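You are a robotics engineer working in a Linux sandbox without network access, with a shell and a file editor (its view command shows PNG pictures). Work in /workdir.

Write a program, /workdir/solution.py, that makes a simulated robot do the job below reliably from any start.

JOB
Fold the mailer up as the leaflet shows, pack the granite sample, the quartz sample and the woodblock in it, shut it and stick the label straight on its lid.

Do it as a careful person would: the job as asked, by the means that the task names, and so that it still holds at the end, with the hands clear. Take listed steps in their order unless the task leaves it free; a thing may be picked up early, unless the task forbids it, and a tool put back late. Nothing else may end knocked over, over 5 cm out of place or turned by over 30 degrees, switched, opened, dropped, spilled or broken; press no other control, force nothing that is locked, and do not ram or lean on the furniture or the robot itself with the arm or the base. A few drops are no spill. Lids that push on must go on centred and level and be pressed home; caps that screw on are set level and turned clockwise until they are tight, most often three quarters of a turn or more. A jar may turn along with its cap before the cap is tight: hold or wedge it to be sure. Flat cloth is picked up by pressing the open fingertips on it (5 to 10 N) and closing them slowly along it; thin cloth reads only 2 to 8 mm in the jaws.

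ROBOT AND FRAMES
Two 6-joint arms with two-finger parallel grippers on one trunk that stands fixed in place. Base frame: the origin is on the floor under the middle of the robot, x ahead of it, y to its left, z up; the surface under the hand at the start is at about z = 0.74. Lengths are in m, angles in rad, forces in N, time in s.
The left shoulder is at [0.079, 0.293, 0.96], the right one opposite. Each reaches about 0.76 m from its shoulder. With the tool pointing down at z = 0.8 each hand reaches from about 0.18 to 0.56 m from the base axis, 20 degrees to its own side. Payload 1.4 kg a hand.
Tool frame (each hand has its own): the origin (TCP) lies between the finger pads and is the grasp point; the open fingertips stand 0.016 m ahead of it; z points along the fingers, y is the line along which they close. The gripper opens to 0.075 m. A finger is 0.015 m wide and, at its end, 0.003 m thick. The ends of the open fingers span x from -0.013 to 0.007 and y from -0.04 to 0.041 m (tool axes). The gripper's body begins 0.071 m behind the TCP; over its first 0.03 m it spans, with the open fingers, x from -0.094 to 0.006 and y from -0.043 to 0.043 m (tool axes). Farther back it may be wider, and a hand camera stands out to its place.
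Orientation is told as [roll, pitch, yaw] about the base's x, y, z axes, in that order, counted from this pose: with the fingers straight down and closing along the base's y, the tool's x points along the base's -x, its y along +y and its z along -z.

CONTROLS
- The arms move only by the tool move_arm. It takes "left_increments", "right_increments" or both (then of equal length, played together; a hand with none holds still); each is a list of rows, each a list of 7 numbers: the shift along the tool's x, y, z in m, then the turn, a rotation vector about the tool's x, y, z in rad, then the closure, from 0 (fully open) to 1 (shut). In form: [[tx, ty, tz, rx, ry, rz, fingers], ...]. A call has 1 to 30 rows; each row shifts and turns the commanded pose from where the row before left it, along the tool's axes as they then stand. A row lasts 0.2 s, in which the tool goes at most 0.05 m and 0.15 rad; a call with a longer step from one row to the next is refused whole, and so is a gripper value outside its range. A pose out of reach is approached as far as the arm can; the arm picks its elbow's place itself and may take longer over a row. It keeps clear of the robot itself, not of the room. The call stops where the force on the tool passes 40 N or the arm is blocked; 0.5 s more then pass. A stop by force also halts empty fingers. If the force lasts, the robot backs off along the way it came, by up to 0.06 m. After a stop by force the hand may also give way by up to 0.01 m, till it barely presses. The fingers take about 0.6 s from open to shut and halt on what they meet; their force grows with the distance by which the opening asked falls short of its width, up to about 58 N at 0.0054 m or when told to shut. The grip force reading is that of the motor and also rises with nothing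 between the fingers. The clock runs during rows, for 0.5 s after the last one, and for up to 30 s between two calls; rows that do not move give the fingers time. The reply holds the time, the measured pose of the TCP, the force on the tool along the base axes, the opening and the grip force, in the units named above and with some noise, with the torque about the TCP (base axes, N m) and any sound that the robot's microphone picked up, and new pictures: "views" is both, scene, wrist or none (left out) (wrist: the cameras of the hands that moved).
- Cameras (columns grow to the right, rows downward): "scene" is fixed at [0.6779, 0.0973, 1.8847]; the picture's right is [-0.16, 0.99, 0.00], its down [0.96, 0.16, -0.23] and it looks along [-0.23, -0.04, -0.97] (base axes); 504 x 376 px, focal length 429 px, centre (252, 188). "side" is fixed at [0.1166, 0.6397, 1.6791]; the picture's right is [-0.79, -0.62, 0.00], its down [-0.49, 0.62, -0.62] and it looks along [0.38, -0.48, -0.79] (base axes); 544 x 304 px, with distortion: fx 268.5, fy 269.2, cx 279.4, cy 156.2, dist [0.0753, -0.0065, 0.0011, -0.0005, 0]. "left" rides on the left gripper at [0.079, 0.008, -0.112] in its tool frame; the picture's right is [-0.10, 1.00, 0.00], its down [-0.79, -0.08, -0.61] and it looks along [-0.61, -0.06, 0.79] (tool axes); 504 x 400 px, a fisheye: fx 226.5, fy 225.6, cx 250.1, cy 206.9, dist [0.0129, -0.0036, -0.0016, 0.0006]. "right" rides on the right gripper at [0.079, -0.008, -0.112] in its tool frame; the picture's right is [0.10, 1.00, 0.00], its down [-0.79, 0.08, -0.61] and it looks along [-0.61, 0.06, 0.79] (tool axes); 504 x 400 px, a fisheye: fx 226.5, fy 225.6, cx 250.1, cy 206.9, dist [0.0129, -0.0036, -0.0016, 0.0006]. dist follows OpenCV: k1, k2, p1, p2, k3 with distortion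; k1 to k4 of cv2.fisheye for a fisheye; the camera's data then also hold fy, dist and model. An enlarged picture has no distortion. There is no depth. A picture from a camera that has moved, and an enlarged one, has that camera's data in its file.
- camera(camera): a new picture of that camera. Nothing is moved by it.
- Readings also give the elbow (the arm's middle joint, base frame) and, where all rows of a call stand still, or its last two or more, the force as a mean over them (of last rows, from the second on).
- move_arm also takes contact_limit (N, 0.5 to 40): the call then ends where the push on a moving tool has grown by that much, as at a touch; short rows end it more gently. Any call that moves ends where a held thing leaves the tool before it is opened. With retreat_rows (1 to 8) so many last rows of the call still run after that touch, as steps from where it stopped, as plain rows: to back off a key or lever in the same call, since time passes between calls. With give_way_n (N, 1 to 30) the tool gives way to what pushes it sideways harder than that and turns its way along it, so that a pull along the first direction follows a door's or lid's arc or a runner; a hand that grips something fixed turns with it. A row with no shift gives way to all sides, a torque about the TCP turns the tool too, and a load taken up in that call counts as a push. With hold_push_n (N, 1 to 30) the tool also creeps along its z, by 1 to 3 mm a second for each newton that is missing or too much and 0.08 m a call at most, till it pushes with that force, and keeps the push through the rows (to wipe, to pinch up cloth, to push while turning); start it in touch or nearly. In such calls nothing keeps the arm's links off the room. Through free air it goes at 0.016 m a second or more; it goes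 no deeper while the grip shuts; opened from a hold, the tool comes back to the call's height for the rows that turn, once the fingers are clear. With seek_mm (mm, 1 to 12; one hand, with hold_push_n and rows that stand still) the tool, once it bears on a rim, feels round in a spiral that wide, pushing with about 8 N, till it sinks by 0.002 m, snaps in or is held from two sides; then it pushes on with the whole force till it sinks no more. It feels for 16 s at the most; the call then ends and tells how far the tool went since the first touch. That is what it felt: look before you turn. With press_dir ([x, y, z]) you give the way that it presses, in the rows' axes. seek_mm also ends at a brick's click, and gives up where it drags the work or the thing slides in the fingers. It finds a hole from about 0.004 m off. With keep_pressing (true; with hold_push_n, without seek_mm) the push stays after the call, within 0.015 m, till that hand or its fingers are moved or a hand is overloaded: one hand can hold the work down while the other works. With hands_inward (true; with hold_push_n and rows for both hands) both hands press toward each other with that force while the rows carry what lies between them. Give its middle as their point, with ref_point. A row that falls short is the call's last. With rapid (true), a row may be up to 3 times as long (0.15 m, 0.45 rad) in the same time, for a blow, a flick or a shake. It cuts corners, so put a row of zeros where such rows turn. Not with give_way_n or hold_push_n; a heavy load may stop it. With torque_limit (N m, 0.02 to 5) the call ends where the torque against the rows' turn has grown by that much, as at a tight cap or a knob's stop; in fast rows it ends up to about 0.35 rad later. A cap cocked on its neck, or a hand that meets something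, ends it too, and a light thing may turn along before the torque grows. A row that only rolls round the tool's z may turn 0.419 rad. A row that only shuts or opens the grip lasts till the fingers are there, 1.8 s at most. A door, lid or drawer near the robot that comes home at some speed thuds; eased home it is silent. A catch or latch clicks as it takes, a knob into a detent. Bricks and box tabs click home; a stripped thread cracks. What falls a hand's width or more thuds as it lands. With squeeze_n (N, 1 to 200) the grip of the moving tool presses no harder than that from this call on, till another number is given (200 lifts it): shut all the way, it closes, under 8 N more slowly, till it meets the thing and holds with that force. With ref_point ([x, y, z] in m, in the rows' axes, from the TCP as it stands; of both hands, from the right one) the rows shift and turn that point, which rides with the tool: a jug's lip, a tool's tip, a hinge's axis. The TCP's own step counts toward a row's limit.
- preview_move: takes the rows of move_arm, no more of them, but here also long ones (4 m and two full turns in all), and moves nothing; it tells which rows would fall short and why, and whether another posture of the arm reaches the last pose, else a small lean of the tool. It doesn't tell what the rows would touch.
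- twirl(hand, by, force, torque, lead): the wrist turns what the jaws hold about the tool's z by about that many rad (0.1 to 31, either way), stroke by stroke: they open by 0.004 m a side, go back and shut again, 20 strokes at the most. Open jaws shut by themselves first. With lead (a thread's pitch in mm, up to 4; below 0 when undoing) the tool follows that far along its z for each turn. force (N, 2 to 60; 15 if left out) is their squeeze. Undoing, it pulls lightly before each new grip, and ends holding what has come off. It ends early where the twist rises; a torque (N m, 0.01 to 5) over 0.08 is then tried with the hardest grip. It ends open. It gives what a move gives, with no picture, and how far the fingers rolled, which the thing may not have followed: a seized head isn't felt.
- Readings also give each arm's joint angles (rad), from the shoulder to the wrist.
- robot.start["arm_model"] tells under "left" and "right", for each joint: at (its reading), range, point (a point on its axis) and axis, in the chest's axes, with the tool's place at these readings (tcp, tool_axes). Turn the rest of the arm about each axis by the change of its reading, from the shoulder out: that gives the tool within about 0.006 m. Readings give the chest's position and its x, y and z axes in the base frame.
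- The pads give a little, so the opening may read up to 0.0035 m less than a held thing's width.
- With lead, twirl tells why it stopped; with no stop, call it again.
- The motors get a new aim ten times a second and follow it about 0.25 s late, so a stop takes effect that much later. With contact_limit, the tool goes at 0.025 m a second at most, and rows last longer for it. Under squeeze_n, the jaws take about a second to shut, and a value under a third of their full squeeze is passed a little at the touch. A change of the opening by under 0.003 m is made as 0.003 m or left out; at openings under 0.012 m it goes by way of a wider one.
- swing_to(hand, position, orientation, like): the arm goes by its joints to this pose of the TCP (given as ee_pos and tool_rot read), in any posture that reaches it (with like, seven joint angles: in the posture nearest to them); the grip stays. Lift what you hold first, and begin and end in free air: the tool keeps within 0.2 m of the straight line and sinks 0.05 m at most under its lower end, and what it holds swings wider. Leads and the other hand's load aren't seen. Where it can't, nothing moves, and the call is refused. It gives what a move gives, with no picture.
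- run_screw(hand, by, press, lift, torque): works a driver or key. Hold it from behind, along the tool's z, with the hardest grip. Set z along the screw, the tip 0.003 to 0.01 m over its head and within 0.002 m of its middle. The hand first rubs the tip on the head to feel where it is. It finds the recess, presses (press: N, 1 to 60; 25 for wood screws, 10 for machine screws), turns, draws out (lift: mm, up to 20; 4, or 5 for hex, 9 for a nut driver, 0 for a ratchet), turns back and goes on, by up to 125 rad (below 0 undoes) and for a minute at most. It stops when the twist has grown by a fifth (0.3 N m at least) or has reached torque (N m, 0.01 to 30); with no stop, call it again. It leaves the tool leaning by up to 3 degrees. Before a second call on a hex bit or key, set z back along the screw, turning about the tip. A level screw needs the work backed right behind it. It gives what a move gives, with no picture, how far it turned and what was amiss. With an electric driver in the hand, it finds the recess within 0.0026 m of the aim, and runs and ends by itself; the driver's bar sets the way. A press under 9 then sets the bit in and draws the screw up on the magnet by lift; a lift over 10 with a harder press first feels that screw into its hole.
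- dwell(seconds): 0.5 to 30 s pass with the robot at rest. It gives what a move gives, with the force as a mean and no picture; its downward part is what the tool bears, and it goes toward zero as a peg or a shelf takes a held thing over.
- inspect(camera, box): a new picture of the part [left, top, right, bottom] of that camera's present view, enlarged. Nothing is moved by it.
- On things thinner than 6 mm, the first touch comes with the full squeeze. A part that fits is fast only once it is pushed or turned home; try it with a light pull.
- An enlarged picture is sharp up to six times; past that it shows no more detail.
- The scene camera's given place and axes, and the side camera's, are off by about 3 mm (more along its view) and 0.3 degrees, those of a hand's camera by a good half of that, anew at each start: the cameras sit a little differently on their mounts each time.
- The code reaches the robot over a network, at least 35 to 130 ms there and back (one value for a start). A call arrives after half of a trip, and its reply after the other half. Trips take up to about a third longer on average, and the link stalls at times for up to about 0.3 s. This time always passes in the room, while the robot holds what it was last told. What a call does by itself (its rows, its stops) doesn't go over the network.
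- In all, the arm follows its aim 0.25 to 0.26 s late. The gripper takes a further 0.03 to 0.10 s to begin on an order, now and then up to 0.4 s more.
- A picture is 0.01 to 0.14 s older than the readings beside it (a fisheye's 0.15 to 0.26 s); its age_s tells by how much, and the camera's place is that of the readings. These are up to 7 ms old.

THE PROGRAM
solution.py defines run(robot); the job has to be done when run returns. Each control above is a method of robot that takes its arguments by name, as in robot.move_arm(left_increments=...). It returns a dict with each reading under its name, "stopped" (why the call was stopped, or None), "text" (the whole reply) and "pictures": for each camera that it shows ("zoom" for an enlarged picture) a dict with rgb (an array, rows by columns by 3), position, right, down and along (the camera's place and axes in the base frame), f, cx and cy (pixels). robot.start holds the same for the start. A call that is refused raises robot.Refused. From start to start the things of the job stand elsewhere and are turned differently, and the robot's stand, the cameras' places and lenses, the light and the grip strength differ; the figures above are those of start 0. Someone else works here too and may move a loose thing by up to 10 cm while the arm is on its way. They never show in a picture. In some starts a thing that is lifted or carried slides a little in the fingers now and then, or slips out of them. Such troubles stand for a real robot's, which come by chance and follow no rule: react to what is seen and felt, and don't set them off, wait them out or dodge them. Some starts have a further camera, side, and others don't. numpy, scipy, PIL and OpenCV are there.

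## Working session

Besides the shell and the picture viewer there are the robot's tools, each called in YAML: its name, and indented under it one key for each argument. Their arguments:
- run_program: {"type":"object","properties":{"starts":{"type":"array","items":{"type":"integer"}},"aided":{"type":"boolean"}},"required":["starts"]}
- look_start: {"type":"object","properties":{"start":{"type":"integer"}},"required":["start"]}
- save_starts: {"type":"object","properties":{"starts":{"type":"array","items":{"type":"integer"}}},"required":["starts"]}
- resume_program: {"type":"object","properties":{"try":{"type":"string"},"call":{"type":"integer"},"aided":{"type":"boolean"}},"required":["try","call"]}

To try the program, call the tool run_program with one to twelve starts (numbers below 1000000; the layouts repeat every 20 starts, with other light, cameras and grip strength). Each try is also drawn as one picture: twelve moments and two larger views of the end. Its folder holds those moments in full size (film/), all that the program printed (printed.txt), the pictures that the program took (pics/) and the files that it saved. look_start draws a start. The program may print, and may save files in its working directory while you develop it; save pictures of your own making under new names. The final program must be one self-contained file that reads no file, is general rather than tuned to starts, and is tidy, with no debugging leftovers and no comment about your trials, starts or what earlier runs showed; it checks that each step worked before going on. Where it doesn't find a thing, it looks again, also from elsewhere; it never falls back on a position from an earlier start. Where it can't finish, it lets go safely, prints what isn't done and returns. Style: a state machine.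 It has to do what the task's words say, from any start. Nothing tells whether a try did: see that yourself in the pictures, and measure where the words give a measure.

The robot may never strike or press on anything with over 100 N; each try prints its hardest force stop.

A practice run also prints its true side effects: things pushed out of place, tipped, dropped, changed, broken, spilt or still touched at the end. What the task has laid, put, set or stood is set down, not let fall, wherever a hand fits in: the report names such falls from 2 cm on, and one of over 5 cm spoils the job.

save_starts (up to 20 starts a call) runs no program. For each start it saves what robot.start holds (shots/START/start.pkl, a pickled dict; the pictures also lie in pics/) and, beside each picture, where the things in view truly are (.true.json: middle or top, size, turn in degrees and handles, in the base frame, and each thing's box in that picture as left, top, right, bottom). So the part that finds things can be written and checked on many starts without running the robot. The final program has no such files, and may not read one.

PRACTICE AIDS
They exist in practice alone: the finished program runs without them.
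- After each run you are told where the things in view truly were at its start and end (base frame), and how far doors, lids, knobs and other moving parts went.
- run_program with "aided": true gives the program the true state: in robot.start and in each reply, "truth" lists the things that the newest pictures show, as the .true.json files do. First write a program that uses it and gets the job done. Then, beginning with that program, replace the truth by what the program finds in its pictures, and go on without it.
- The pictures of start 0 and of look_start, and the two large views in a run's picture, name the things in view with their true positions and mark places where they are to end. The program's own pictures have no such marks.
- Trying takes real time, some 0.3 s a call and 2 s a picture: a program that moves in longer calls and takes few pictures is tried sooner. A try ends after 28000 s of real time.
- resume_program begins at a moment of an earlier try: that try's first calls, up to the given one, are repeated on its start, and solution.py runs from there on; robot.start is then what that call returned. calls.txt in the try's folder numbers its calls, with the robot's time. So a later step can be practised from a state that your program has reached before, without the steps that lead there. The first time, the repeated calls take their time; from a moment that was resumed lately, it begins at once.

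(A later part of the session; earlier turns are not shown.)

```bash
cd /workdir; ls; wc -l src/*.py dev.py; cat src/j_lid.py
```

```text
dev.py
exp
old
pics
runs
shots
solution.py
src
start0
tools
view
   111 src/a_kin.py
    55 src/b_cam.py
   132 src/c_model.py
   155 src/d_track.py
   150 src/d_u_things.py
   356 src/e_rig.py
   172 src/g_work.py
   327 src/g_x_arrange.py
   500 src/h_fold.py
    85 src/i_pack.py
   220 src/j_lid.py
   127 src/k_label.py
    57 src/l_run.py
   150 dev.py
  2597 total


COVER = Flap((0, 59, 64.5), (0, 0, 1), 114.4, (0, -1, 0))


class Closing(Packing):
    """The states that bend the lid's flaps and shut it."""

    def twist_wing(self):
        """Pushed from behind, a wing takes the lid along; so it is gripped from above and twisted forward first."""
        flap = Flap(COVER.at(self.angle("lid"), 70) + (92, 0, 0), (1, 0, 0), 54.5, (0, -1, 0))

        def grip(angle, out=0.0):
            pose = 90 - angle, 40, 0
            return dict(at=flap.at(angle, 31) + out * hand_up(pose), tool=pose)

        start = self.angle("wing")
        self.work([dict(at=(200, 0, 180), tool=(60, 35, 0), gap=50, pad=0), grip(start, 55), dict(grip(start), pace=15),
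                   dict(gap=0, rows=4)], rest=2, squeeze_n=200)
        self.note("gripped")
        self.require_grip(self.hand, "the wing")
        self.work([grip(a) for a in sweep(start, 105, 6)], rest=2)
        self.note("twisted", (self.hand, "side"))
        self.work([grip(a) for a in sweep(105, 57, 7)] + [dict(gap=30, rows=3), grip(57, 55)], rest=1)
        self.note("wing let go")
        self.mailer = self.mailer.folded({self.hand + " wing": 53})

    def push_wing(self):
        """The shut fingertips come from the side and swing the wing on until it nearly meets the lid."""
        flap = Flap(COVER.at(self.angle("lid"), 55) + (92, 0, 0), (1, 0, 0), 54.5, (0, -1, 0))

        def finger(a, force=1.7):
            at = flap.at(a, 42, np.interp(a, (0, 70), (8, 3))) - (0, 4 * cos_sin(a)[0] * bool(force), 0)
            return dict(at=at, push=flap.push(a, 0, force),
                        tool=blend(a, (0, 60, 110, 165), [(0, 4, 60), (0, 12, 58), (0, 40, 45), (0, 58, 20)]))

        start, last = self.angle("wing") - 30, {"left": 160, "right": 157}[self.hand]
        first = finger(start, 0)
        self.work([dict(first, at=first["at"] + (60, -20, 25), gap=0, pad=0), dict(at=first["at"] + (40, 0, 0)), first])
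        self.work([finger(a) for a in sweep(start + 20, last, 9)], rest=2)
        self.note("wing")
        if np.linalg.norm(self.place_of(self.hand) - self.aim_of(self.hand)) > 14:
            raise Trouble(f"the {self.hand} wing does not bend over")
        self.rig.wait(8)
        self.work([finger(a, 0) for a in sweep(last, 75, 22)] + [dict(at=(150, -10, 135))], rest=2)
        self.note("wing bent", (self.hand, "side"))
        self.mailer = self.mailer.folded({self.hand + " wing": 93})

    def wings(self):
        """Bends one wing."""
        self.hand = "left" if self.mailer.angles["left wing"] < 80 else "right"
        self.in_work = "lid", self.hand + " wing"
        self.steady()
        if self.angle("wing") < 38:
            self.twist_wing()
        self.push_wing()
        if self.hand == "right":
            return "tuck"
        self.work(helper=self.let_go_of_front())
        return "wings"

    @staticmethod
    def tuck_flap(lid, u=0.0):
        """The tuck flap for a lid shut by so many degrees; its angle counts from upright."""
        return Flap(COVER.at(lid, COVER.length) + (u, 0, 0), (0, 0, 1), 57.6, (0, -1, 0))

    def tuck(self):
        """The tuck flap is taken by its corner and cranked over."""
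        self.hand, self.in_work = "right", ("lid", "tuck")
        if self.angle("tuck") > 35:
            return "shut"
        self.steady()
        leaning, start = self.angle("lid"), max(self.angle("tuck"), 0)

        def grip(angle, out=0.0, force=0.0):
            lid = np.interp(angle, (start, 40, 105), (leaning, 0, -27))
            pose = rot(EY, -math.radians(lid + angle)) @ tool(90, 48)
            at = self.tuck_flap(lid, 46).at(lid + angle, 32) - out * rot(EZ, math.pi / 2) @ pose[:, 2]
            return dict(at=at, tool=pose, push=(0, force * (1.2 - lid / 20), 0))

        self.work([dict(at=(170, 20, 200), tool=(60, 45, 0)), dict(grip(start, 60), gap=70, pad=0), dict(grip(start), pace=15),
                   dict(gap=0, rows=4)], rest=2, squeeze_n=200)
        self.note("gripped", (self.hand, "side"))
        self.require_grip(self.hand, "the tuck flap")
        self.work([grip(a, force=1) for a in sweep(start, 105, 6)], rest=1)
        self.note("cranked", (self.hand, "side"))
        if np.linalg.norm(self.place_of(self.hand) - self.aim_of(self.hand)) > 28:
            raise Trouble("the tuck flap does not bend over")
        self.rig.wait(10)
        self.work([grip(a) for a in sweep(105, 60, 8)] + [dict(gap=30, rows=3), grip(60, 60)], rest=1)
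        self.note("tuck bent", (self.hand, "side"))
        self.mailer = self.mailer.folded({"lid": -5, "tuck": 59})
        return "shut"

    @staticmethod
    def swung(angle):
        """The hand across the lid's edge, turned by so many degrees the way that the lid shuts."""
        return rot(EY, -math.radians(angle)) @ tool(90, 42)

    def on_tuck(self, lid, tuck, radius, force, swing=-4.0, gap=68):
        """The waypoint with one fingertip on the tuck flap and the other finger behind the lid."""
        flap = self.tuck_flap(lid, 36)
        return dict(at=flap.at(lid + tuck, radius, 1.5) + (0, 0, 3), tool=self.swung(swing), gap=gap, pad=1,
                    push=flap.push(lid + tuck, 0, force), rows=3)

    def on_wedge(self, lid, closing):
        """The waypoint with the jaws square on the wedge that the lid and its bent tuck flap make."""
        return dict(at=self.tuck_flap(lid, 36).at(lid + 148, 34), tool=self.swung(max(lid - 30, -19)), gap=38, pad=0,
                    push=COVER.push(lid, 3, closing), rows=3)

    def lid_in_jaws(self):
        """How far the lid has come, by where the jaws that hold it are."""
        _, v, z = self.place_of(self.hand) - COVER.crease
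        return math.degrees(math.atan2(-v, z)) - 12

    def give_up_lid(self, why):
        """Lets the lid come back and takes the hand out of its way."""
        self.work([dict(push=(0, 0, 0), gap=72, rows=3),
                   dict(at=(36, min(self.aim_of(self.hand)[1] + 20, 10), 240), tool=self.swung(0), pace=15)], squeeze_n=200)
        raise Trouble(why)

    def bend_tuck_in(self, lid, tuck):
        """The fingertip lands on the tuck flap and pushes it down; the lid gives way a little meanwhile."""
        for radius in (43, 35):
            first, force = self.on_tuck(lid, tuck, radius, 0), 125 / radius
            above = dict(first, at=first["at"] + (0, 0, 22))
            self.work([above], rest=2)
            miss = (self.place_of(self.hand) - self.aim_of(self.hand)) * (0, 1, 0)
            self.note("over", (self.hand, "side"))
            way = [first, dict(first, push=(0, 0, -2)), self.on_tuck(lid + 6, tuck + 13, radius, 0.85 * force)]
            way += [self.on_tuck(lid + shut, bent, radius, force, gap=gap)
                    for shut, bent, gap in ((5, max(90, tuck + 25), 66), (4, 102, 64), (3, 114, 62))]
            self.work([dict(point, at=point["at"] - miss) for point in way], rest=2)
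            bent = self.glance({"lid": (lid + 4, lid + 19), "tuck": (114, 85, 55)})["tuck"]
            self.note("pushed %.0f" % bent, (self.hand, "side"))
            if bent > 78 and self.place_of(self.hand)[2] > self.aim_of(self.hand)[2] - 8:
                return self.on_tuck(lid + 4, 116, radius + 2, force + 0.4, max(lid - 26, -19), 62)
            u, v, z = self.place_of(self.hand)
            self.work([dict(at=(u, v, z), push=(0, 0, 0), rows=2), dict(at=(u, above["at"][1] - 24, z), gap=75, pace=12),
                       dict(at=above["at"] - (0, 24, 0), pace=12)])
        self.give_up_lid("the fingertip has slid off the tuck flap")

    def take_wedge(self, lid, tuck):
        """Bends the tuck flap in and grips it together with the lid."""
        self.work([self.bend_tuck_in(lid, tuck)], rest=1)
        self.note("swung", (self.hand, "side"))
        self.work([dict(self.on_wedge(lid + 6, 1), rows=6)], rest=2, squeeze_n=8)
        self.note("gripped %.0f" % self.lid_in_jaws(), (self.hand, "side"))

    def draw_lid_down(self, start):
        """The hand turns with the lid and draws it down until the tuck flap is inside, the harder the more it trails."""
        marks, extra = (*np.arange(start + 16, 57, 10), 62, 70, 72), 0.0
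        for _ in range(2):
            for lid in marks:
                self.work([self.on_wedge(lid, np.interp(lid - start, (10, 35), (1.8, 2.8)) + extra)], rest=1)
                reached = self.lid_in_jaws()
                self.note("drawn %d to %.0f, %.1f" % (lid, reached, extra), (self.hand, "side") if 30 < lid <= 40 or lid in (62, 70) else None)
                if lid > 60 and reached > 66:
                    return
                if lid < 57 and (reached > lid + 8.5 or lid > 35 and self.arms[self.hand].width < 0.0395
                                 and self.glance({"lid": (reached, start + 5), "tuck": (125, 90, 55)})["tuck"] < 78):
                    self.give_up_lid("the tuck flap has slipped out of the jaws")
                extra = np.clip(extra + 0.12 * (lid - reached - 2), -1, 2.5)
            self.work([self.on_wedge(a, 0) for a in (58, 46)], rest=2)
            marks, extra = (54, 62, 70, 72), min(extra, 1)
        self.give_up_lid("the tuck flap has come down on the front wall")

    def press_lid_home(self):
        """The finger behind the lid keeps it down while the other lets the tuck flap go, and then presses it home."""
        cover = Flap(COVER.crease + (36, 0, 0), COVER.out, COVER.length, COVER.up)
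        self.work([dict(gap=self.arms[self.hand].width / MM + 2, push=cover.push(70, 0, 3.6), rows=2),
                   dict(at=cover.at(72, 78, 4.5), tool=self.swung(22), pad=-1, rows=3),
                   dict(at=cover.at(76, 88, 4.5), tool=self.swung(11), gap=50, push=(0, -1, -3.2), rows=3),
                   dict(at=cover.at(81, 93, 4.5), tool=(90, 36, 0), rows=3)], rest=1)
        self.note("opened", (self.hand, "side"))
        self.work([dict(at=cover.at(90, 95, 3), pace=5, push=(0, 0, -4)), dict(push=(0, 0, -8), rows=2)], rest=2)
        self.note("pressed", (self.hand, "side"))
        if abs(self.place_of(self.hand)[2] - 68) > 7:
            self.give_up_lid("the lid does not go home")
        self.work(self.lift_off("right", 130) + [dict(at=(130, -50, 130), tool=(60, 25, 0))], rest=2, squeeze_n=200)

    def require_shut(self):
        """Wherever a lid that has sprung open might stand, the hand's camera has to see some of the table through it."""
        self.mailer = self.mailer.folded({"lid": 91, "tuck": 88})
        self.observe(self.hand)
        view = self.rig.look(self.hand)
        table, lid = min((gainsaying(view, self.mailer.folded({"lid": lid, "tuck": 56})), lid) for lid in range(20, 70, 5))
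        self.note("shut %d %d" % (table, lid), ("side", "scene"))
        if table < gainsaying(view, self.mailer) + 35:
            self.mailer = self.mailer.folded({"lid": lid, "tuck": 56})
            raise Trouble("the lid has sprung open")

    def draw_back(self):
        """All the work so far has pushed the mailer away, to where the arm is too stretched for the lid. The helper
        draws it back by the front wall."""
        x, y, _ = self.mailer.p
        if x > 0.4 or wrap(self.mailer.yaw - STRAIGHT) > 0.05:
            self.work(helper=[dict(push=(0, 0, 0), rows=2)])
            self.mailer = Mailer.lying(min(x, 0.39), y, STRAIGHT - 0.02, self.mailer.angles)
            self.work(helper=[dict(FRONT_GRIP, push=(0, -2.5 * (x > 0.395), 0), pace=3, rows=6)], rest=3)
            self.note("drawn back")
            self.mailer.p[:2] += (self.arms["left"].tip - self.arms["left"].aim["at"])[:2]
            self.work(helper=[dict(FRONT_GRIP, push=(0, 0, 0), rows=2)])

    def shut(self):
        """One hand keeps the tuck flap bent in while it brings the lid down."""
        self.hand, self.in_work = "right", ("lid", "tuck")
        self.work([dict(at=(130, -10, 235), tool=(70, 45, 0))], rest=2)
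        if self.pressing("left"):
            self.draw_back()
            self.work(helper=self.let_go_of_front(), rest=1)
        self.observe(self.hand, {"lid": (self.angle("lid"), 15, 30, 55), "tuck": 60})
        lid = self.angle("lid")
        if lid > 49:
            raise Trouble("the lid hangs too low for its flap to be tucked in")
        self.take_wedge(lid, self.angle("tuck"))
        self.draw_lid_down(lid)
        self.press_lid_home()
        self.require_shut()
        return "take_label"
```

```bash
cd /workdir; cat src/g_work.py; cat src/l_run.py; cat dev.py; cat tools/build.py; cat tools/ed.py
```

```text
BERTHS = (-52, 0, 52)
LIKELY = {**dict.fromkeys(NAMES, (0, 20, 50, 88)), "lid": (0, 11, 35, 66, 91)}
OTHER = {"left": "right", "right": "left"}
SHOULDER = {hand: np.array([0.06, 0.3 * s, 0.96]) for hand, s in SIDE.items()}


def misplacement(mailer, goal):
    """How far the mailer is from a pose, in units of 8 mm and 3 degrees."""
    return max(abs(wrap(goal.yaw - mailer.yaw)) / 0.05, np.linalg.norm((goal.p - mailer.p)[:2]) / 0.008)


class Flap:
    """A panel that turns about its crease, from `out` toward `up`; all in the mailer's frame (mm, degrees, N)."""

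    def __init__(self, crease, out, length, up=(0, 0, 1)):
        self.crease, self.out, self.up = np.array(crease, float), np.array(out, float), np.array(up, float)
        self.length = length

    def along(self, angle):
        c, s = cos_sin(angle)
        return self.out * c + self.up * s

    def at(self, angle, radius, behind=0.0):
        return self.crease + self.along(angle) * radius - self.along(angle + 90) * behind

    def push(self, angle, inward, onward):
        return self.along(angle + 90) * onward - self.along(angle) * inward


def hand_up(pose):
    """The way from the fingertips to the wrist in the mailer's frame."""
    return -(rot(EZ, math.pi / 2) @ tool(*pose))[:, 2]


def blend(x, marks, values):
    return np.array([np.interp(x, marks, column) for column in zip(*values)])


def sweep(first, last, step):
    return np.linspace(first, last, math.ceil(abs(last - first) / step) + 1)


def land(u, v, z=CARD, push=4.0, over=110.0, **aim):
    """The way down onto a level surface, ending with a push on it."""
    return [dict(at=(u, v, over), push=(0, 0, 0), **aim), dict(at=(u, v, z + 14)), dict(at=(u, v, z - 1), pace=4),
            dict(push=(0, 0, -push))]


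class Bench:
    """Moves and looks in the mailer's own frame.

    Ways are written for the right hand as the one that acts and the left as its helper, in mm, degrees and N,
    with the tool as (heading, tilt, lean) and a heading of 0 toward the lid. For the left hand they are mirrored."""

    def __init__(self, robot):
        self.rig = Rig(robot)
        self.arms = self.rig.arms
        self.mailer = self.station = None
        self.hand, self.attempt = "right", 0
        self.in_work, self.doubtful = (), ()
        self.blocks, self.berths = [], list(BERTHS)
        self.clicks_before = {}

    def to_base(self, point):
        flip, out = np.array([-SIDE[self.hand], 1, 1]), dict(point)
        if "at" in point:
            out["at"] = self.mailer.at(*flip * point["at"])
        if "push" in point:
            out["push"] = self.mailer.R @ (flip * point["push"])
        if "tool" in point:
            R = point["tool"] if np.ndim(point["tool"]) == 2 else tool(*point["tool"])
            mirror = np.diag([1, flip[0], 1])
            out["tool"] = self.mailer.R @ rot(EZ, math.pi / 2) @ mirror @ R @ mirror
        for key, factor in (("pad", int(flip[0])), ("gap", MM), ("pace", MM)):
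            if key in point:
                out[key] = point[key] * factor
        return out

    def ways(self, act, helper):
        return {hand: [self.to_base(p) for p in way]
                for hand, way in ((self.hand, act), (OTHER[self.hand], helper)) if way}

    def work(self, act=(), helper=(), rest=0, **options):
        self.rig.go(self.ways(act, helper), rest, **options)

    def place_of(self, hand):
        """Where a hand's fingertips are, as the ways name places."""
        return (self.arms[hand].tip - self.mailer.p) @ self.mailer.R / MM * (-SIDE[self.hand], 1, 1)

    def aim_of(self, hand):
        return (self.arms[hand].aim["at"] - self.mailer.p) @ self.mailer.R / MM * (-SIDE[self.hand], 1, 1)

    def lift_off(self, hand, height=110.0, gap=8.0):
        """The way straight up from wherever the hand is. The jaws part first, as card can wedge between shut ones."""
        u, v, z = self.aim_of(hand)
        return [dict(push=(0, 0, 0)), dict(gap=max(gap, self.arms[hand].aim["gap"] / MM), rows=2), dict(at=(u, v, max(z, height)))]

    def pressing(self, hand):
        return np.any(self.arms[hand].aim["push"])

    def require_grip(self, hand, what):
        if self.arms[hand].width < 0.0008:
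            raise Trouble(f"{what} is not in the jaws")

    def press_on(self, hand, spot, push, pose):
        """Sets a hand's shut fingertips down on a narrow spot; what it misses from just above is made up for."""
        role, spot = "act" if hand == self.hand else "helper", np.array(spot, float)
        over = dict(at=(*spot[:2], max(self.aim_of(hand)[2], spot[2] + 15)), tool=pose, gap=0, pad=0, push=(0, 0, 0))
        self.work(**{role: [over, dict(at=spot + (0, 0, 10), pace=15)]}, rest=2)
        spot -= (self.place_of(hand) - self.aim_of(hand)) * (1, 1, 0)
        self.work(**{role: [dict(at=spot - (0, 0, 1), pace=4), dict(push=(0, 0, -push), rows=3)]}, rest=2)

    def park(self, *hands):
        """Takes hands up and back to their own sides, out of the scene camera's way."""
        ways = {}
        for hand in hands:
            at = self.arms[hand].aim["at"]
            ways[hand] = [dict(push=NO_PUSH), dict(at=np.r_[at[:2], max(at[2], 0.88)], pace=0.04),
                          dict(at=np.array([0.21, 0.46 * SIDE[hand], 0.93]), tool=tool(40 * SIDE[hand]), pad=0, pace=0.04)]
        self.rig.go(ways)

    def match(self, view, expect):
        """The mailer as it best fits a view, with these guesses for its panels' angles, and how well it does."""
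        doubt = np.diag([0.008, 0.008, 0.001, 0.003, 0.003, 0.04]) ** 2

        def fit(guess, handicap):
            seen, _, agreeing = fit_mailer(view, guess, doubt, dict.fromkeys(expect, 8.0))
            return agreeing - gainsaying(view, seen) - handicap, seen, guess

        guesses = itertools.product(*map(np.atleast_1d, expect.values()))
        fits = [fit(self.mailer.folded(dict(zip(expect, angles))), 10 * (k > 0)) for k, angles in enumerate(guesses)]
        likeliest = sorted(fits, key=merit_of)[-6:]
        if likeliest[-1][0] < 150:
            fits += [fit(search_near(view, guess), 25) for _, _, guess in likeliest]
        return max(fits, key=merit_of)[:2]

    def observe(self, hand=None, expect=None):
        """Finds the mailer anew, and the angles of the panels that `expect` has guesses for, the likeliest first.

        A place other than the known one has to be seen twice; the other hand's and the scene camera are asked if need be."""
        doubts = {name: self.mailer.angles[name] for name in self.doubtful}
        expect = {**{name: (now, *(a for a in LIKELY[name] if abs(a - now) > 9)) for name, now in doubts.items()}, **(expect or {})}
        fits = []
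        for camera in (hand, hand, OTHER[hand], None) if hand else (None,):
            if len(fits) == 1:
                self.rig.wait(0.5)
            view = self.rig.look(camera) if camera else self.rig.overview(self.mailer.at(0, 47, 0))
            agreeing, seen = self.match(view, expect)
            witnesses = [self.mailer] * (agreeing >= 40) + [other for _, other in fits] * (agreeing >= 120)
            if any(misplacement(seen, other) < 0.8 for other in witnesses):
                break
            fits.append((agreeing, seen))
        else:
            agreeing, seen = max(fits, key=merit_of)
        if agreeing < 40:
            raise Trouble("the mailer is not to be made out")
        self.mailer = Mailer(seen.p, rot(EZ, seen.yaw), seen.angles)
        return agreeing

    def glance(self, expect):
        """The angles of some panels as the acting hand sees them from close by; the mailer's place is left as it is."""
        return self.match(self.rig.look(self.hand), expect)[1].angles

    def angle(self, part):
        """How far a panel is folded; of a pair, the one on the acting hand's side."""
        return self.mailer.angles[part if part in PANELS else f"{self.hand} {part}"]

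    def require(self, name, least):
        if self.mailer.angles[name] < least:
            raise Trouble(f"the {name} panel is folded by {self.mailer.angles[name]:.0f} degrees only")


ATTEMPTS = 4
MOST_STEPS = 80
FALL_BACK = {"calibrate": "survey", "clear": "plan", "to_middle": "plan", "front_wall": "start_front",
             "first_side": "back_wall", "lay_label": "take_label"}


class Job(Labelling):
    """The state machine. Each state is a method that returns the next one's name, or raises Trouble."""

    def run(self, state="survey"):
        failures = Counter()
        for _ in range(MOST_STEPS):
            self.attempt = failures.pop(state, 0)
            try:
                state = self.step(state)
            except Trouble as trouble:
                print(f"{state}: {trouble}")
                failures[state] = self.attempt + 1
                if failures[state] == ATTEMPTS:
                    break
                self.recover()
                state = FALL_BACK.get(state, state)
            if state is None:
                return
        self.recover()
        print(f"Not done: the job stops at the step {state}.")

    def step(self, state):
        following = getattr(self, state)()
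        self.in_work = self.doubtful = ()
        return following

    def recover(self):
        """Lets go, takes the hands away and looks at what has become of the mailer."""
        for _ in range(ATTEMPTS):
            try:
                self.rig.move({hand: [dict(push=NO_PUSH, rows=3), dict(gap=min(arm.width + 0.012, OPEN), rows=2),
                                      dict(gap=OPEN if arm.width > 0.0008 else 0.012, rows=4)]
                               for hand, arm in self.arms.items()}, squeeze_n=200)
                self.rig.move({hand: [dict(at=np.r_[arm.tip[:2], max(arm.tip[2], TABLE + 0.14)], pace=0.012)]
                               for hand, arm in self.arms.items()})
                self.park(*SIDE)
                self.heed_clicks()
                self.doubtful = self.in_work
                if self.mailer:
                    self.observe()
                if self.station and self.angle("back") < 10 and misplacement(self.mailer, self.station) > 2:
                    self.place(self.station)
                return
            except Trouble as trouble:
                print(f"letting go: {trouble}")


def run(robot):
    Job(robot).run()


import base64, zlib, pickle, time, traceback
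np.set_printoptions(precision=1, suppress=True, linewidth=200)
LOG = open("log.txt", "w"); TRACE = open("trace.pkl", "wb")
def log(*a): print(*a, file=LOG, flush=True)
SHORT = {"front": "front wall", "back": "back wall", "lid": "lid", "tuck": "tuck flap"}
for _s in SIDE:
    SHORT.update({_s + " front ear": _s + " front ear", _s + " back ear": _s + " back ear", _s + " outer": _s + " outer wall",
                  _s + " top": _s + " wall top", _s + " inner": _s + " inner wall", _s + " wing": _s + " lid wing"})
LAYOUTS = [(0.404, 0.047), (0.349, 0.118), (0.415, 0.061), (0.454, -0.037), (0.474, -0.094), (0.36, 0.131), (0.49, -0.028), (0.469, 0.162), (0.34, 0.088), (0.451, 0.098), (0.453, 0.157), (0.448, 0.02), (0.426, 0.05), (0.451, 0.333), (0.472, 0.073), (0.497, 0.134), (0.352, 0.002), (0.449, 0.017), (0.455, 0.194), (0.417, 0.177)]
def abbr(n): return "".join(w[0] for w in n.split()) if " " in n else n[:4]


class Tap:
    """Counts calls and keeps the truth."""
    def __init__(s, robot, n=0):
        s.r, s.n, s.start, s.Refused, s.truth, s.t = robot, n, robot.start, robot.Refused, {}, robot.start.get("t", 0)
        s.keep(robot.start); s.job = None
        if "left" not in (s.start.get("pictures") or {}):
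            dummy = dict(rgb=np.zeros((4, 4, 3), np.uint8), position=[0, 0, 0], right=[1, 0, 0], down=[0, 1, 0], along=[0, 0, 1], f=1, cx=1, cy=1)
            s.start = {**s.start, "pictures": {"left": dummy, "right": dummy}}
    def keep(s, r):
        if r.get("truth"): s.truth = {e["name"]: e for e in r["truth"]}
        s.t = r.get("t", s.t)
    def __getattr__(s, name):
        def call(**k):
            s.n += 1
            r = getattr(s.r, name)(**k); s.keep(r)
            rec = {q: v for q, v in r.items() if q not in ("pictures",)}
            rec.update(n=s.n, call=name, opts={q: v for q, v in k.items() if "incr" not in q}, cams=list(r.get("pictures") or []))
            j = s.job
            if j and j.mailer: rec.update(mailer=(j.mailer.p, j.mailer.R, dict(j.mailer.angles)), hand=j.hand, scene_error=j.rig.scene_error,
                arms={h: dict(offsets=a.offsets, mount=a.mount, shift=a.shift, camera=a.camera, q=a.true_angles - a.offsets, aim=a.aim) for h, a in j.arms.items()})
            pickle.dump(rec, TRACE); TRACE.flush()
            if name not in ("camera", "inspect"):
                for l in r["text"].split("\n"):
                    if not l.startswith(("t:", "left_", "right_", "chest")) and "joints allow" not in l and "stops so far" not in l and l.strip(): log("   TEXT #%d" % s.n, l[:200])
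            return r
        return call


class Dev(Job):
    now = None
    def __init__(s, robot):
        s.tap = Tap(robot); super().__init__(s.tap); s.tap.job = s
    def true_angles(s):
        return {n: s.tap.truth["mailer " + t]["now"] for n, t in SHORT.items() if "mailer " + t in s.tap.truth}
    def true_pose(s):
        m = s.tap.truth.get("mailer")
        if not m or s.mailer is None: return ""
        return "pose err %s %.1f tilt %s" % ((s.mailer.at(0, 0, 1.5) - m["centre"]) @ s.mailer.R * 1000, math.degrees(wrap(s.mailer.yaw - math.radians(m["yaw"]))), m.get("tilt"))
    def hands(s, only_helper=False):
        out = ""
        for h in (s.hand, OTHER[s.hand]):
            a = s.arms[h]
            if (h == s.hand and not only_helper) or np.any(a.aim["push"]):
                out += " %s %s d%s F%s w%.1f/%.0f" % (h[0], np.round(s.aim_of(h)).astype(int), np.round(s.place_of(h) - s.aim_of(h)).astype(int), np.round(a.push @ s.mailer.R * (-SIDE[s.hand], 1, 1)).astype(int), a.width * 1000, a.reading.get(h + '_finger_force', 0))
        return out
    def note(s, tag, cams=None):
        if "dry" in s.tap.start: return
        if tag in ("hold", "slid"): return log(tag + s.hands(True))
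        if s.now not in VERBOSE and tag != "failed": return log("%s #%d t%.0f" % (tag, s.tap.n, s.tap.t) + s.hands())
        angles, pose, first = {}, "", s.tap.n + 1
        for c in cams or (s.hand,):
            if c in SIDE: s.tap.camera(camera=c)
            elif c in s.cams or c == "label":
                p, size = (s.arms["right"].tip, 0.08) if c == "label" else (s.mailer.at(0, 20, 40), 0.2) if s.mailer.angles["lid"] < 80 else (s.mailer.at(10, 0, 66), 0.09)
                if c == "label": c = "side" if "side" in s.cams else "scene"
                pic = Picture(s.cams[c]); u, v = pic.project(p); k = size * pic.f[0] / np.linalg.norm(p - pic.position); H, W = pic.rgb.shape[:2]
                s.tap.inspect(camera=c, box=[int(max(0, u - k * W / H)), int(max(0, v - k)), int(min(W, u + k * W / H)), int(min(H, v + k))])
            angles.update(s.true_angles()); pose = s.true_pose() or pose
            e = s.tap.truth.get("label")
            if e and hasattr(s, "spin"): angles = {}; pose = "label %s yaw %.1f tilt %s size %s" % ((e["centre"] - s.mailer.p) @ s.mailer.R * 1000, e["yaw"] - math.degrees(s.mailer.yaw), e["tilt"], e["size"])
        log("%s #%d t%.0f" % (tag, first, s.tap.t) + s.hands(), "|", " ".join("%s=%.0f" % (abbr(n), a) for n, a in angles.items() if abs(a) > 1 or abs(s.mailer.angles[n]) > 1), "|", pose)
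    def observe(s, hand=None, expect=None):
        if "dry" in s.tap.start:
            s.mailer = s.mailer.folded({n: float(np.ravel(a)[0]) for n, a in (expect or {}).items()}); return 200
        n = super().observe(hand, expect); t = s.true_angles()
        log("  look #%d %s n=%d" % (s.tap.n, hand, n), " ".join("%s %.0f/%s" % (abbr(m), s.mailer.angles[m], "%.0f" % t[m] if m in t else "?") for m in NAMES[1:] if m in (expect or {}) or abs(t.get(m, s.mailer.angles[m]) - s.mailer.angles[m]) > 3), s.true_pose())
        if CHEAT: s.mailer = s.mailer.folded(t)
        return n
    def true_blocks(s):
        return [np.r_[e["centre"][:2], math.radians(e["yaw"] + 90)] for n, e in s.tap.truth.items() if n.endswith("sample") or n == "woodblock"]
    def take_stock(s):
        super().take_stock(); tb = s.true_blocks(); e = s.tap.truth.get("label")
        err = lambda b, t: "%.0f,%.0f,%.0f" % (*(b[:2] - t[:2]) * 1000, (math.degrees(b[2] - t[2]) + 90) % 180 - 90)
        log("  stock #%d" % s.tap.n, [("%.3f,%.3f" % tuple(b[:2]), err(b, min(tb, key=lambda t: np.linalg.norm(t[:2] - b[:2]))) if tb else "") for b in s.blocks],
            e and err(s.label, np.r_[e["centre"][:2], math.radians(e["yaw"] + 90)]), s.true_pose())
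    def drag(s, b, g):
        log("  drag %.3f,%.3f -> %.3f,%.3f" % (*b[:2], *g[:2])); super().drag(b, g)
    def stroke(s, g, *a):
        m = s.mailer; super().stroke(g, *a)
        log("  stroke (%.3f %.3f %.0f) -> (%.3f %.3f %.0f) miss %s %.1f" % (*m.p[:2], math.degrees(m.yaw), *g.p[:2], math.degrees(g.yaw), (s.mailer.p - g.p)[:2] * 1000, math.degrees(wrap(s.mailer.yaw - g.yaw))))
    def save(s, state):
        keep = pack_up({k: v for k, v in s.__dict__.items() if k not in ("tap", "rig", "arms", "cams", "zone")})
        arms = {h: {k: v for k, v in a.__dict__.items()} for h, a in s.arms.items()}
        for a in arms.values(): a["reading"] = {k: v for k, v in a["reading"].items() if k not in ("pictures", "text", "truth")}
        cams = {c: {k: v for k, v in d.items() if k != "rgb"} | {"shape": np.shape(d["rgb"])} for c, d in s.cams.items()}
        open("state_%03d_%s.pkl" % (s.tap.n, state), "wb").write(zlib.compress(pickle.dumps(dict(state=state, n=s.tap.n, t=s.tap.t, keep=keep, arms=arms, cams=cams, scene_error=s.rig.scene_error))))
    def restore(s, d):
        s.__dict__.update(unpack(d["keep"])); s.tap.n = d["n"]; s.rig.scene_error = d["scene_error"]
        for h, a in d["arms"].items(): s.arms[h].__dict__.update(a)
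        s.cams = {c: {**v, "rgb": np.zeros(v["shape"], np.uint8) + 50} for c, v in d["cams"].items()}
        s.rig.scene = View(s.cams["scene"]); return d["state"] if d["state"] and not START else START


def pack_up(x):
    if type(x).__name__ in ("Box", "Ground", "Mailer"): return {"__class": type(x).__name__, **pack_up(x.__dict__)}
    if isinstance(x, dict): return {k: pack_up(v) for k, v in x.items()}
    if isinstance(x, list): return [pack_up(v) for v in x]
    return x.astype(np.float16) if isinstance(x, np.ndarray) and x.size > 1e4 and x.dtype == np.float32 else x
def unpack(x):
    if isinstance(x, dict) and "__class" in x:
        o = object.__new__(globals()[x["__class"]]); o.__dict__.update({k: unpack(v) for k, v in x.items() if k != "__class"}); return o
    if isinstance(x, dict): return {k: unpack(v) for k, v in x.items()}
    if isinstance(x, list): return [unpack(v) for v in x]
    return x.astype(np.float32) if isinstance(x, np.ndarray) and x.dtype == np.float16 else x


VERBOSE = ("first_side", "second_side", "shut", "check")
LIMIT = dict(first_side=800, back_wall=800, second_side=900, shut=1150)


def dev_step(s, state):
    if state == STOP: return None
    s.visits = getattr(s, "visits", 0) + 1; s.now = state
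    if s.visits > 60 or s.tap.t > LIMIT.get(state, 1300): return None
    log("== %s #%d t%.0f" % (state, s.tap.n, s.tap.t))
    try: state = Job.step(s, state)
    except Trouble as e:
        log("TROUBLE %s" % e); s.note("failed", ("left", "right", "side"))
        if not RETRY: return None
        raise
    s.tap.dwell(seconds=0.5); s.save(state); return state
Dev.step = dev_step


def run(robot):
    job = Dev(robot); state = "survey"
    if "scene" in (robot.start.get("pictures") or {}) and robot.start.get("t", 0) == 0:
        m = job.tap.truth.get("mailer"); job.layout = m and int(np.argmin(np.linalg.norm(np.array(LAYOUTS) - m["centre"][:2], axis=1)))
        job.cams = {c: d for c, d in robot.start["pictures"].items() if c in ("scene", "side")}
    else:
        saved = [pickle.loads(zlib.decompress(base64.b64decode(b))) for b in SAVED]
        key = lambda r: np.r_[r["left_ee_pos"], r["right_ee_pos"]]
        state = job.restore(min(saved, key=lambda d: np.linalg.norm(key(d["arms"]["left"]["reading"]) - key(robot.start)) if "left_ee_pos" in robot.start else 0))
    try: job.run(state)
    except Exception as e:
        log(traceback.format_exc()); print("CRASH", e)
"""build.py [stop=STATE] [cheat=0] [state pkl files...] -> solution.py (dev build)"""
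import sys,glob,base64,os
opt=dict(a.split('=',1) for a in sys.argv[1:] if '=' in a)
src=''.join(open(f).read() for f in sorted(glob.glob('/workdir/src/[a-y]_*.py')))
saved=[base64.b64encode(open(a,'rb').read()).decode() for a in sys.argv[1:] if '=' not in a]
src+='\n\nSTART=%r\nSTOP=%r\nCHEAT=%s\nRETRY=%s\nSAVED=%r\n'%(opt.get('start'),opt.get('stop','-'),opt.get('cheat','0'),opt.get('retry','1'),saved)+open('/workdir/dev.py').read()
if os.path.exists('/workdir/over.py'): src+='\n'+open('/workdir/over.py').read()
open('/workdir/solution.py','w').write(src)
def sub(f,a,b):
    f='/workdir/src/'+f if '/' not in f else f
    s=open(f).read(); assert s.count(a)==1,(f,a,s.count(a)); open(f,'w').write(s.replace(a,b))
def between(f,a,b,new):
    f='/workdir/src/'+f if '/' not in f else f
    s=open(f).read(); assert s.count(a)==1,(f,a,s.count(a)); i=s.index(a); j=s.index(b,i+1) if b else len(s); open(f,'w').write(s[:i]+new+s[j:])
```

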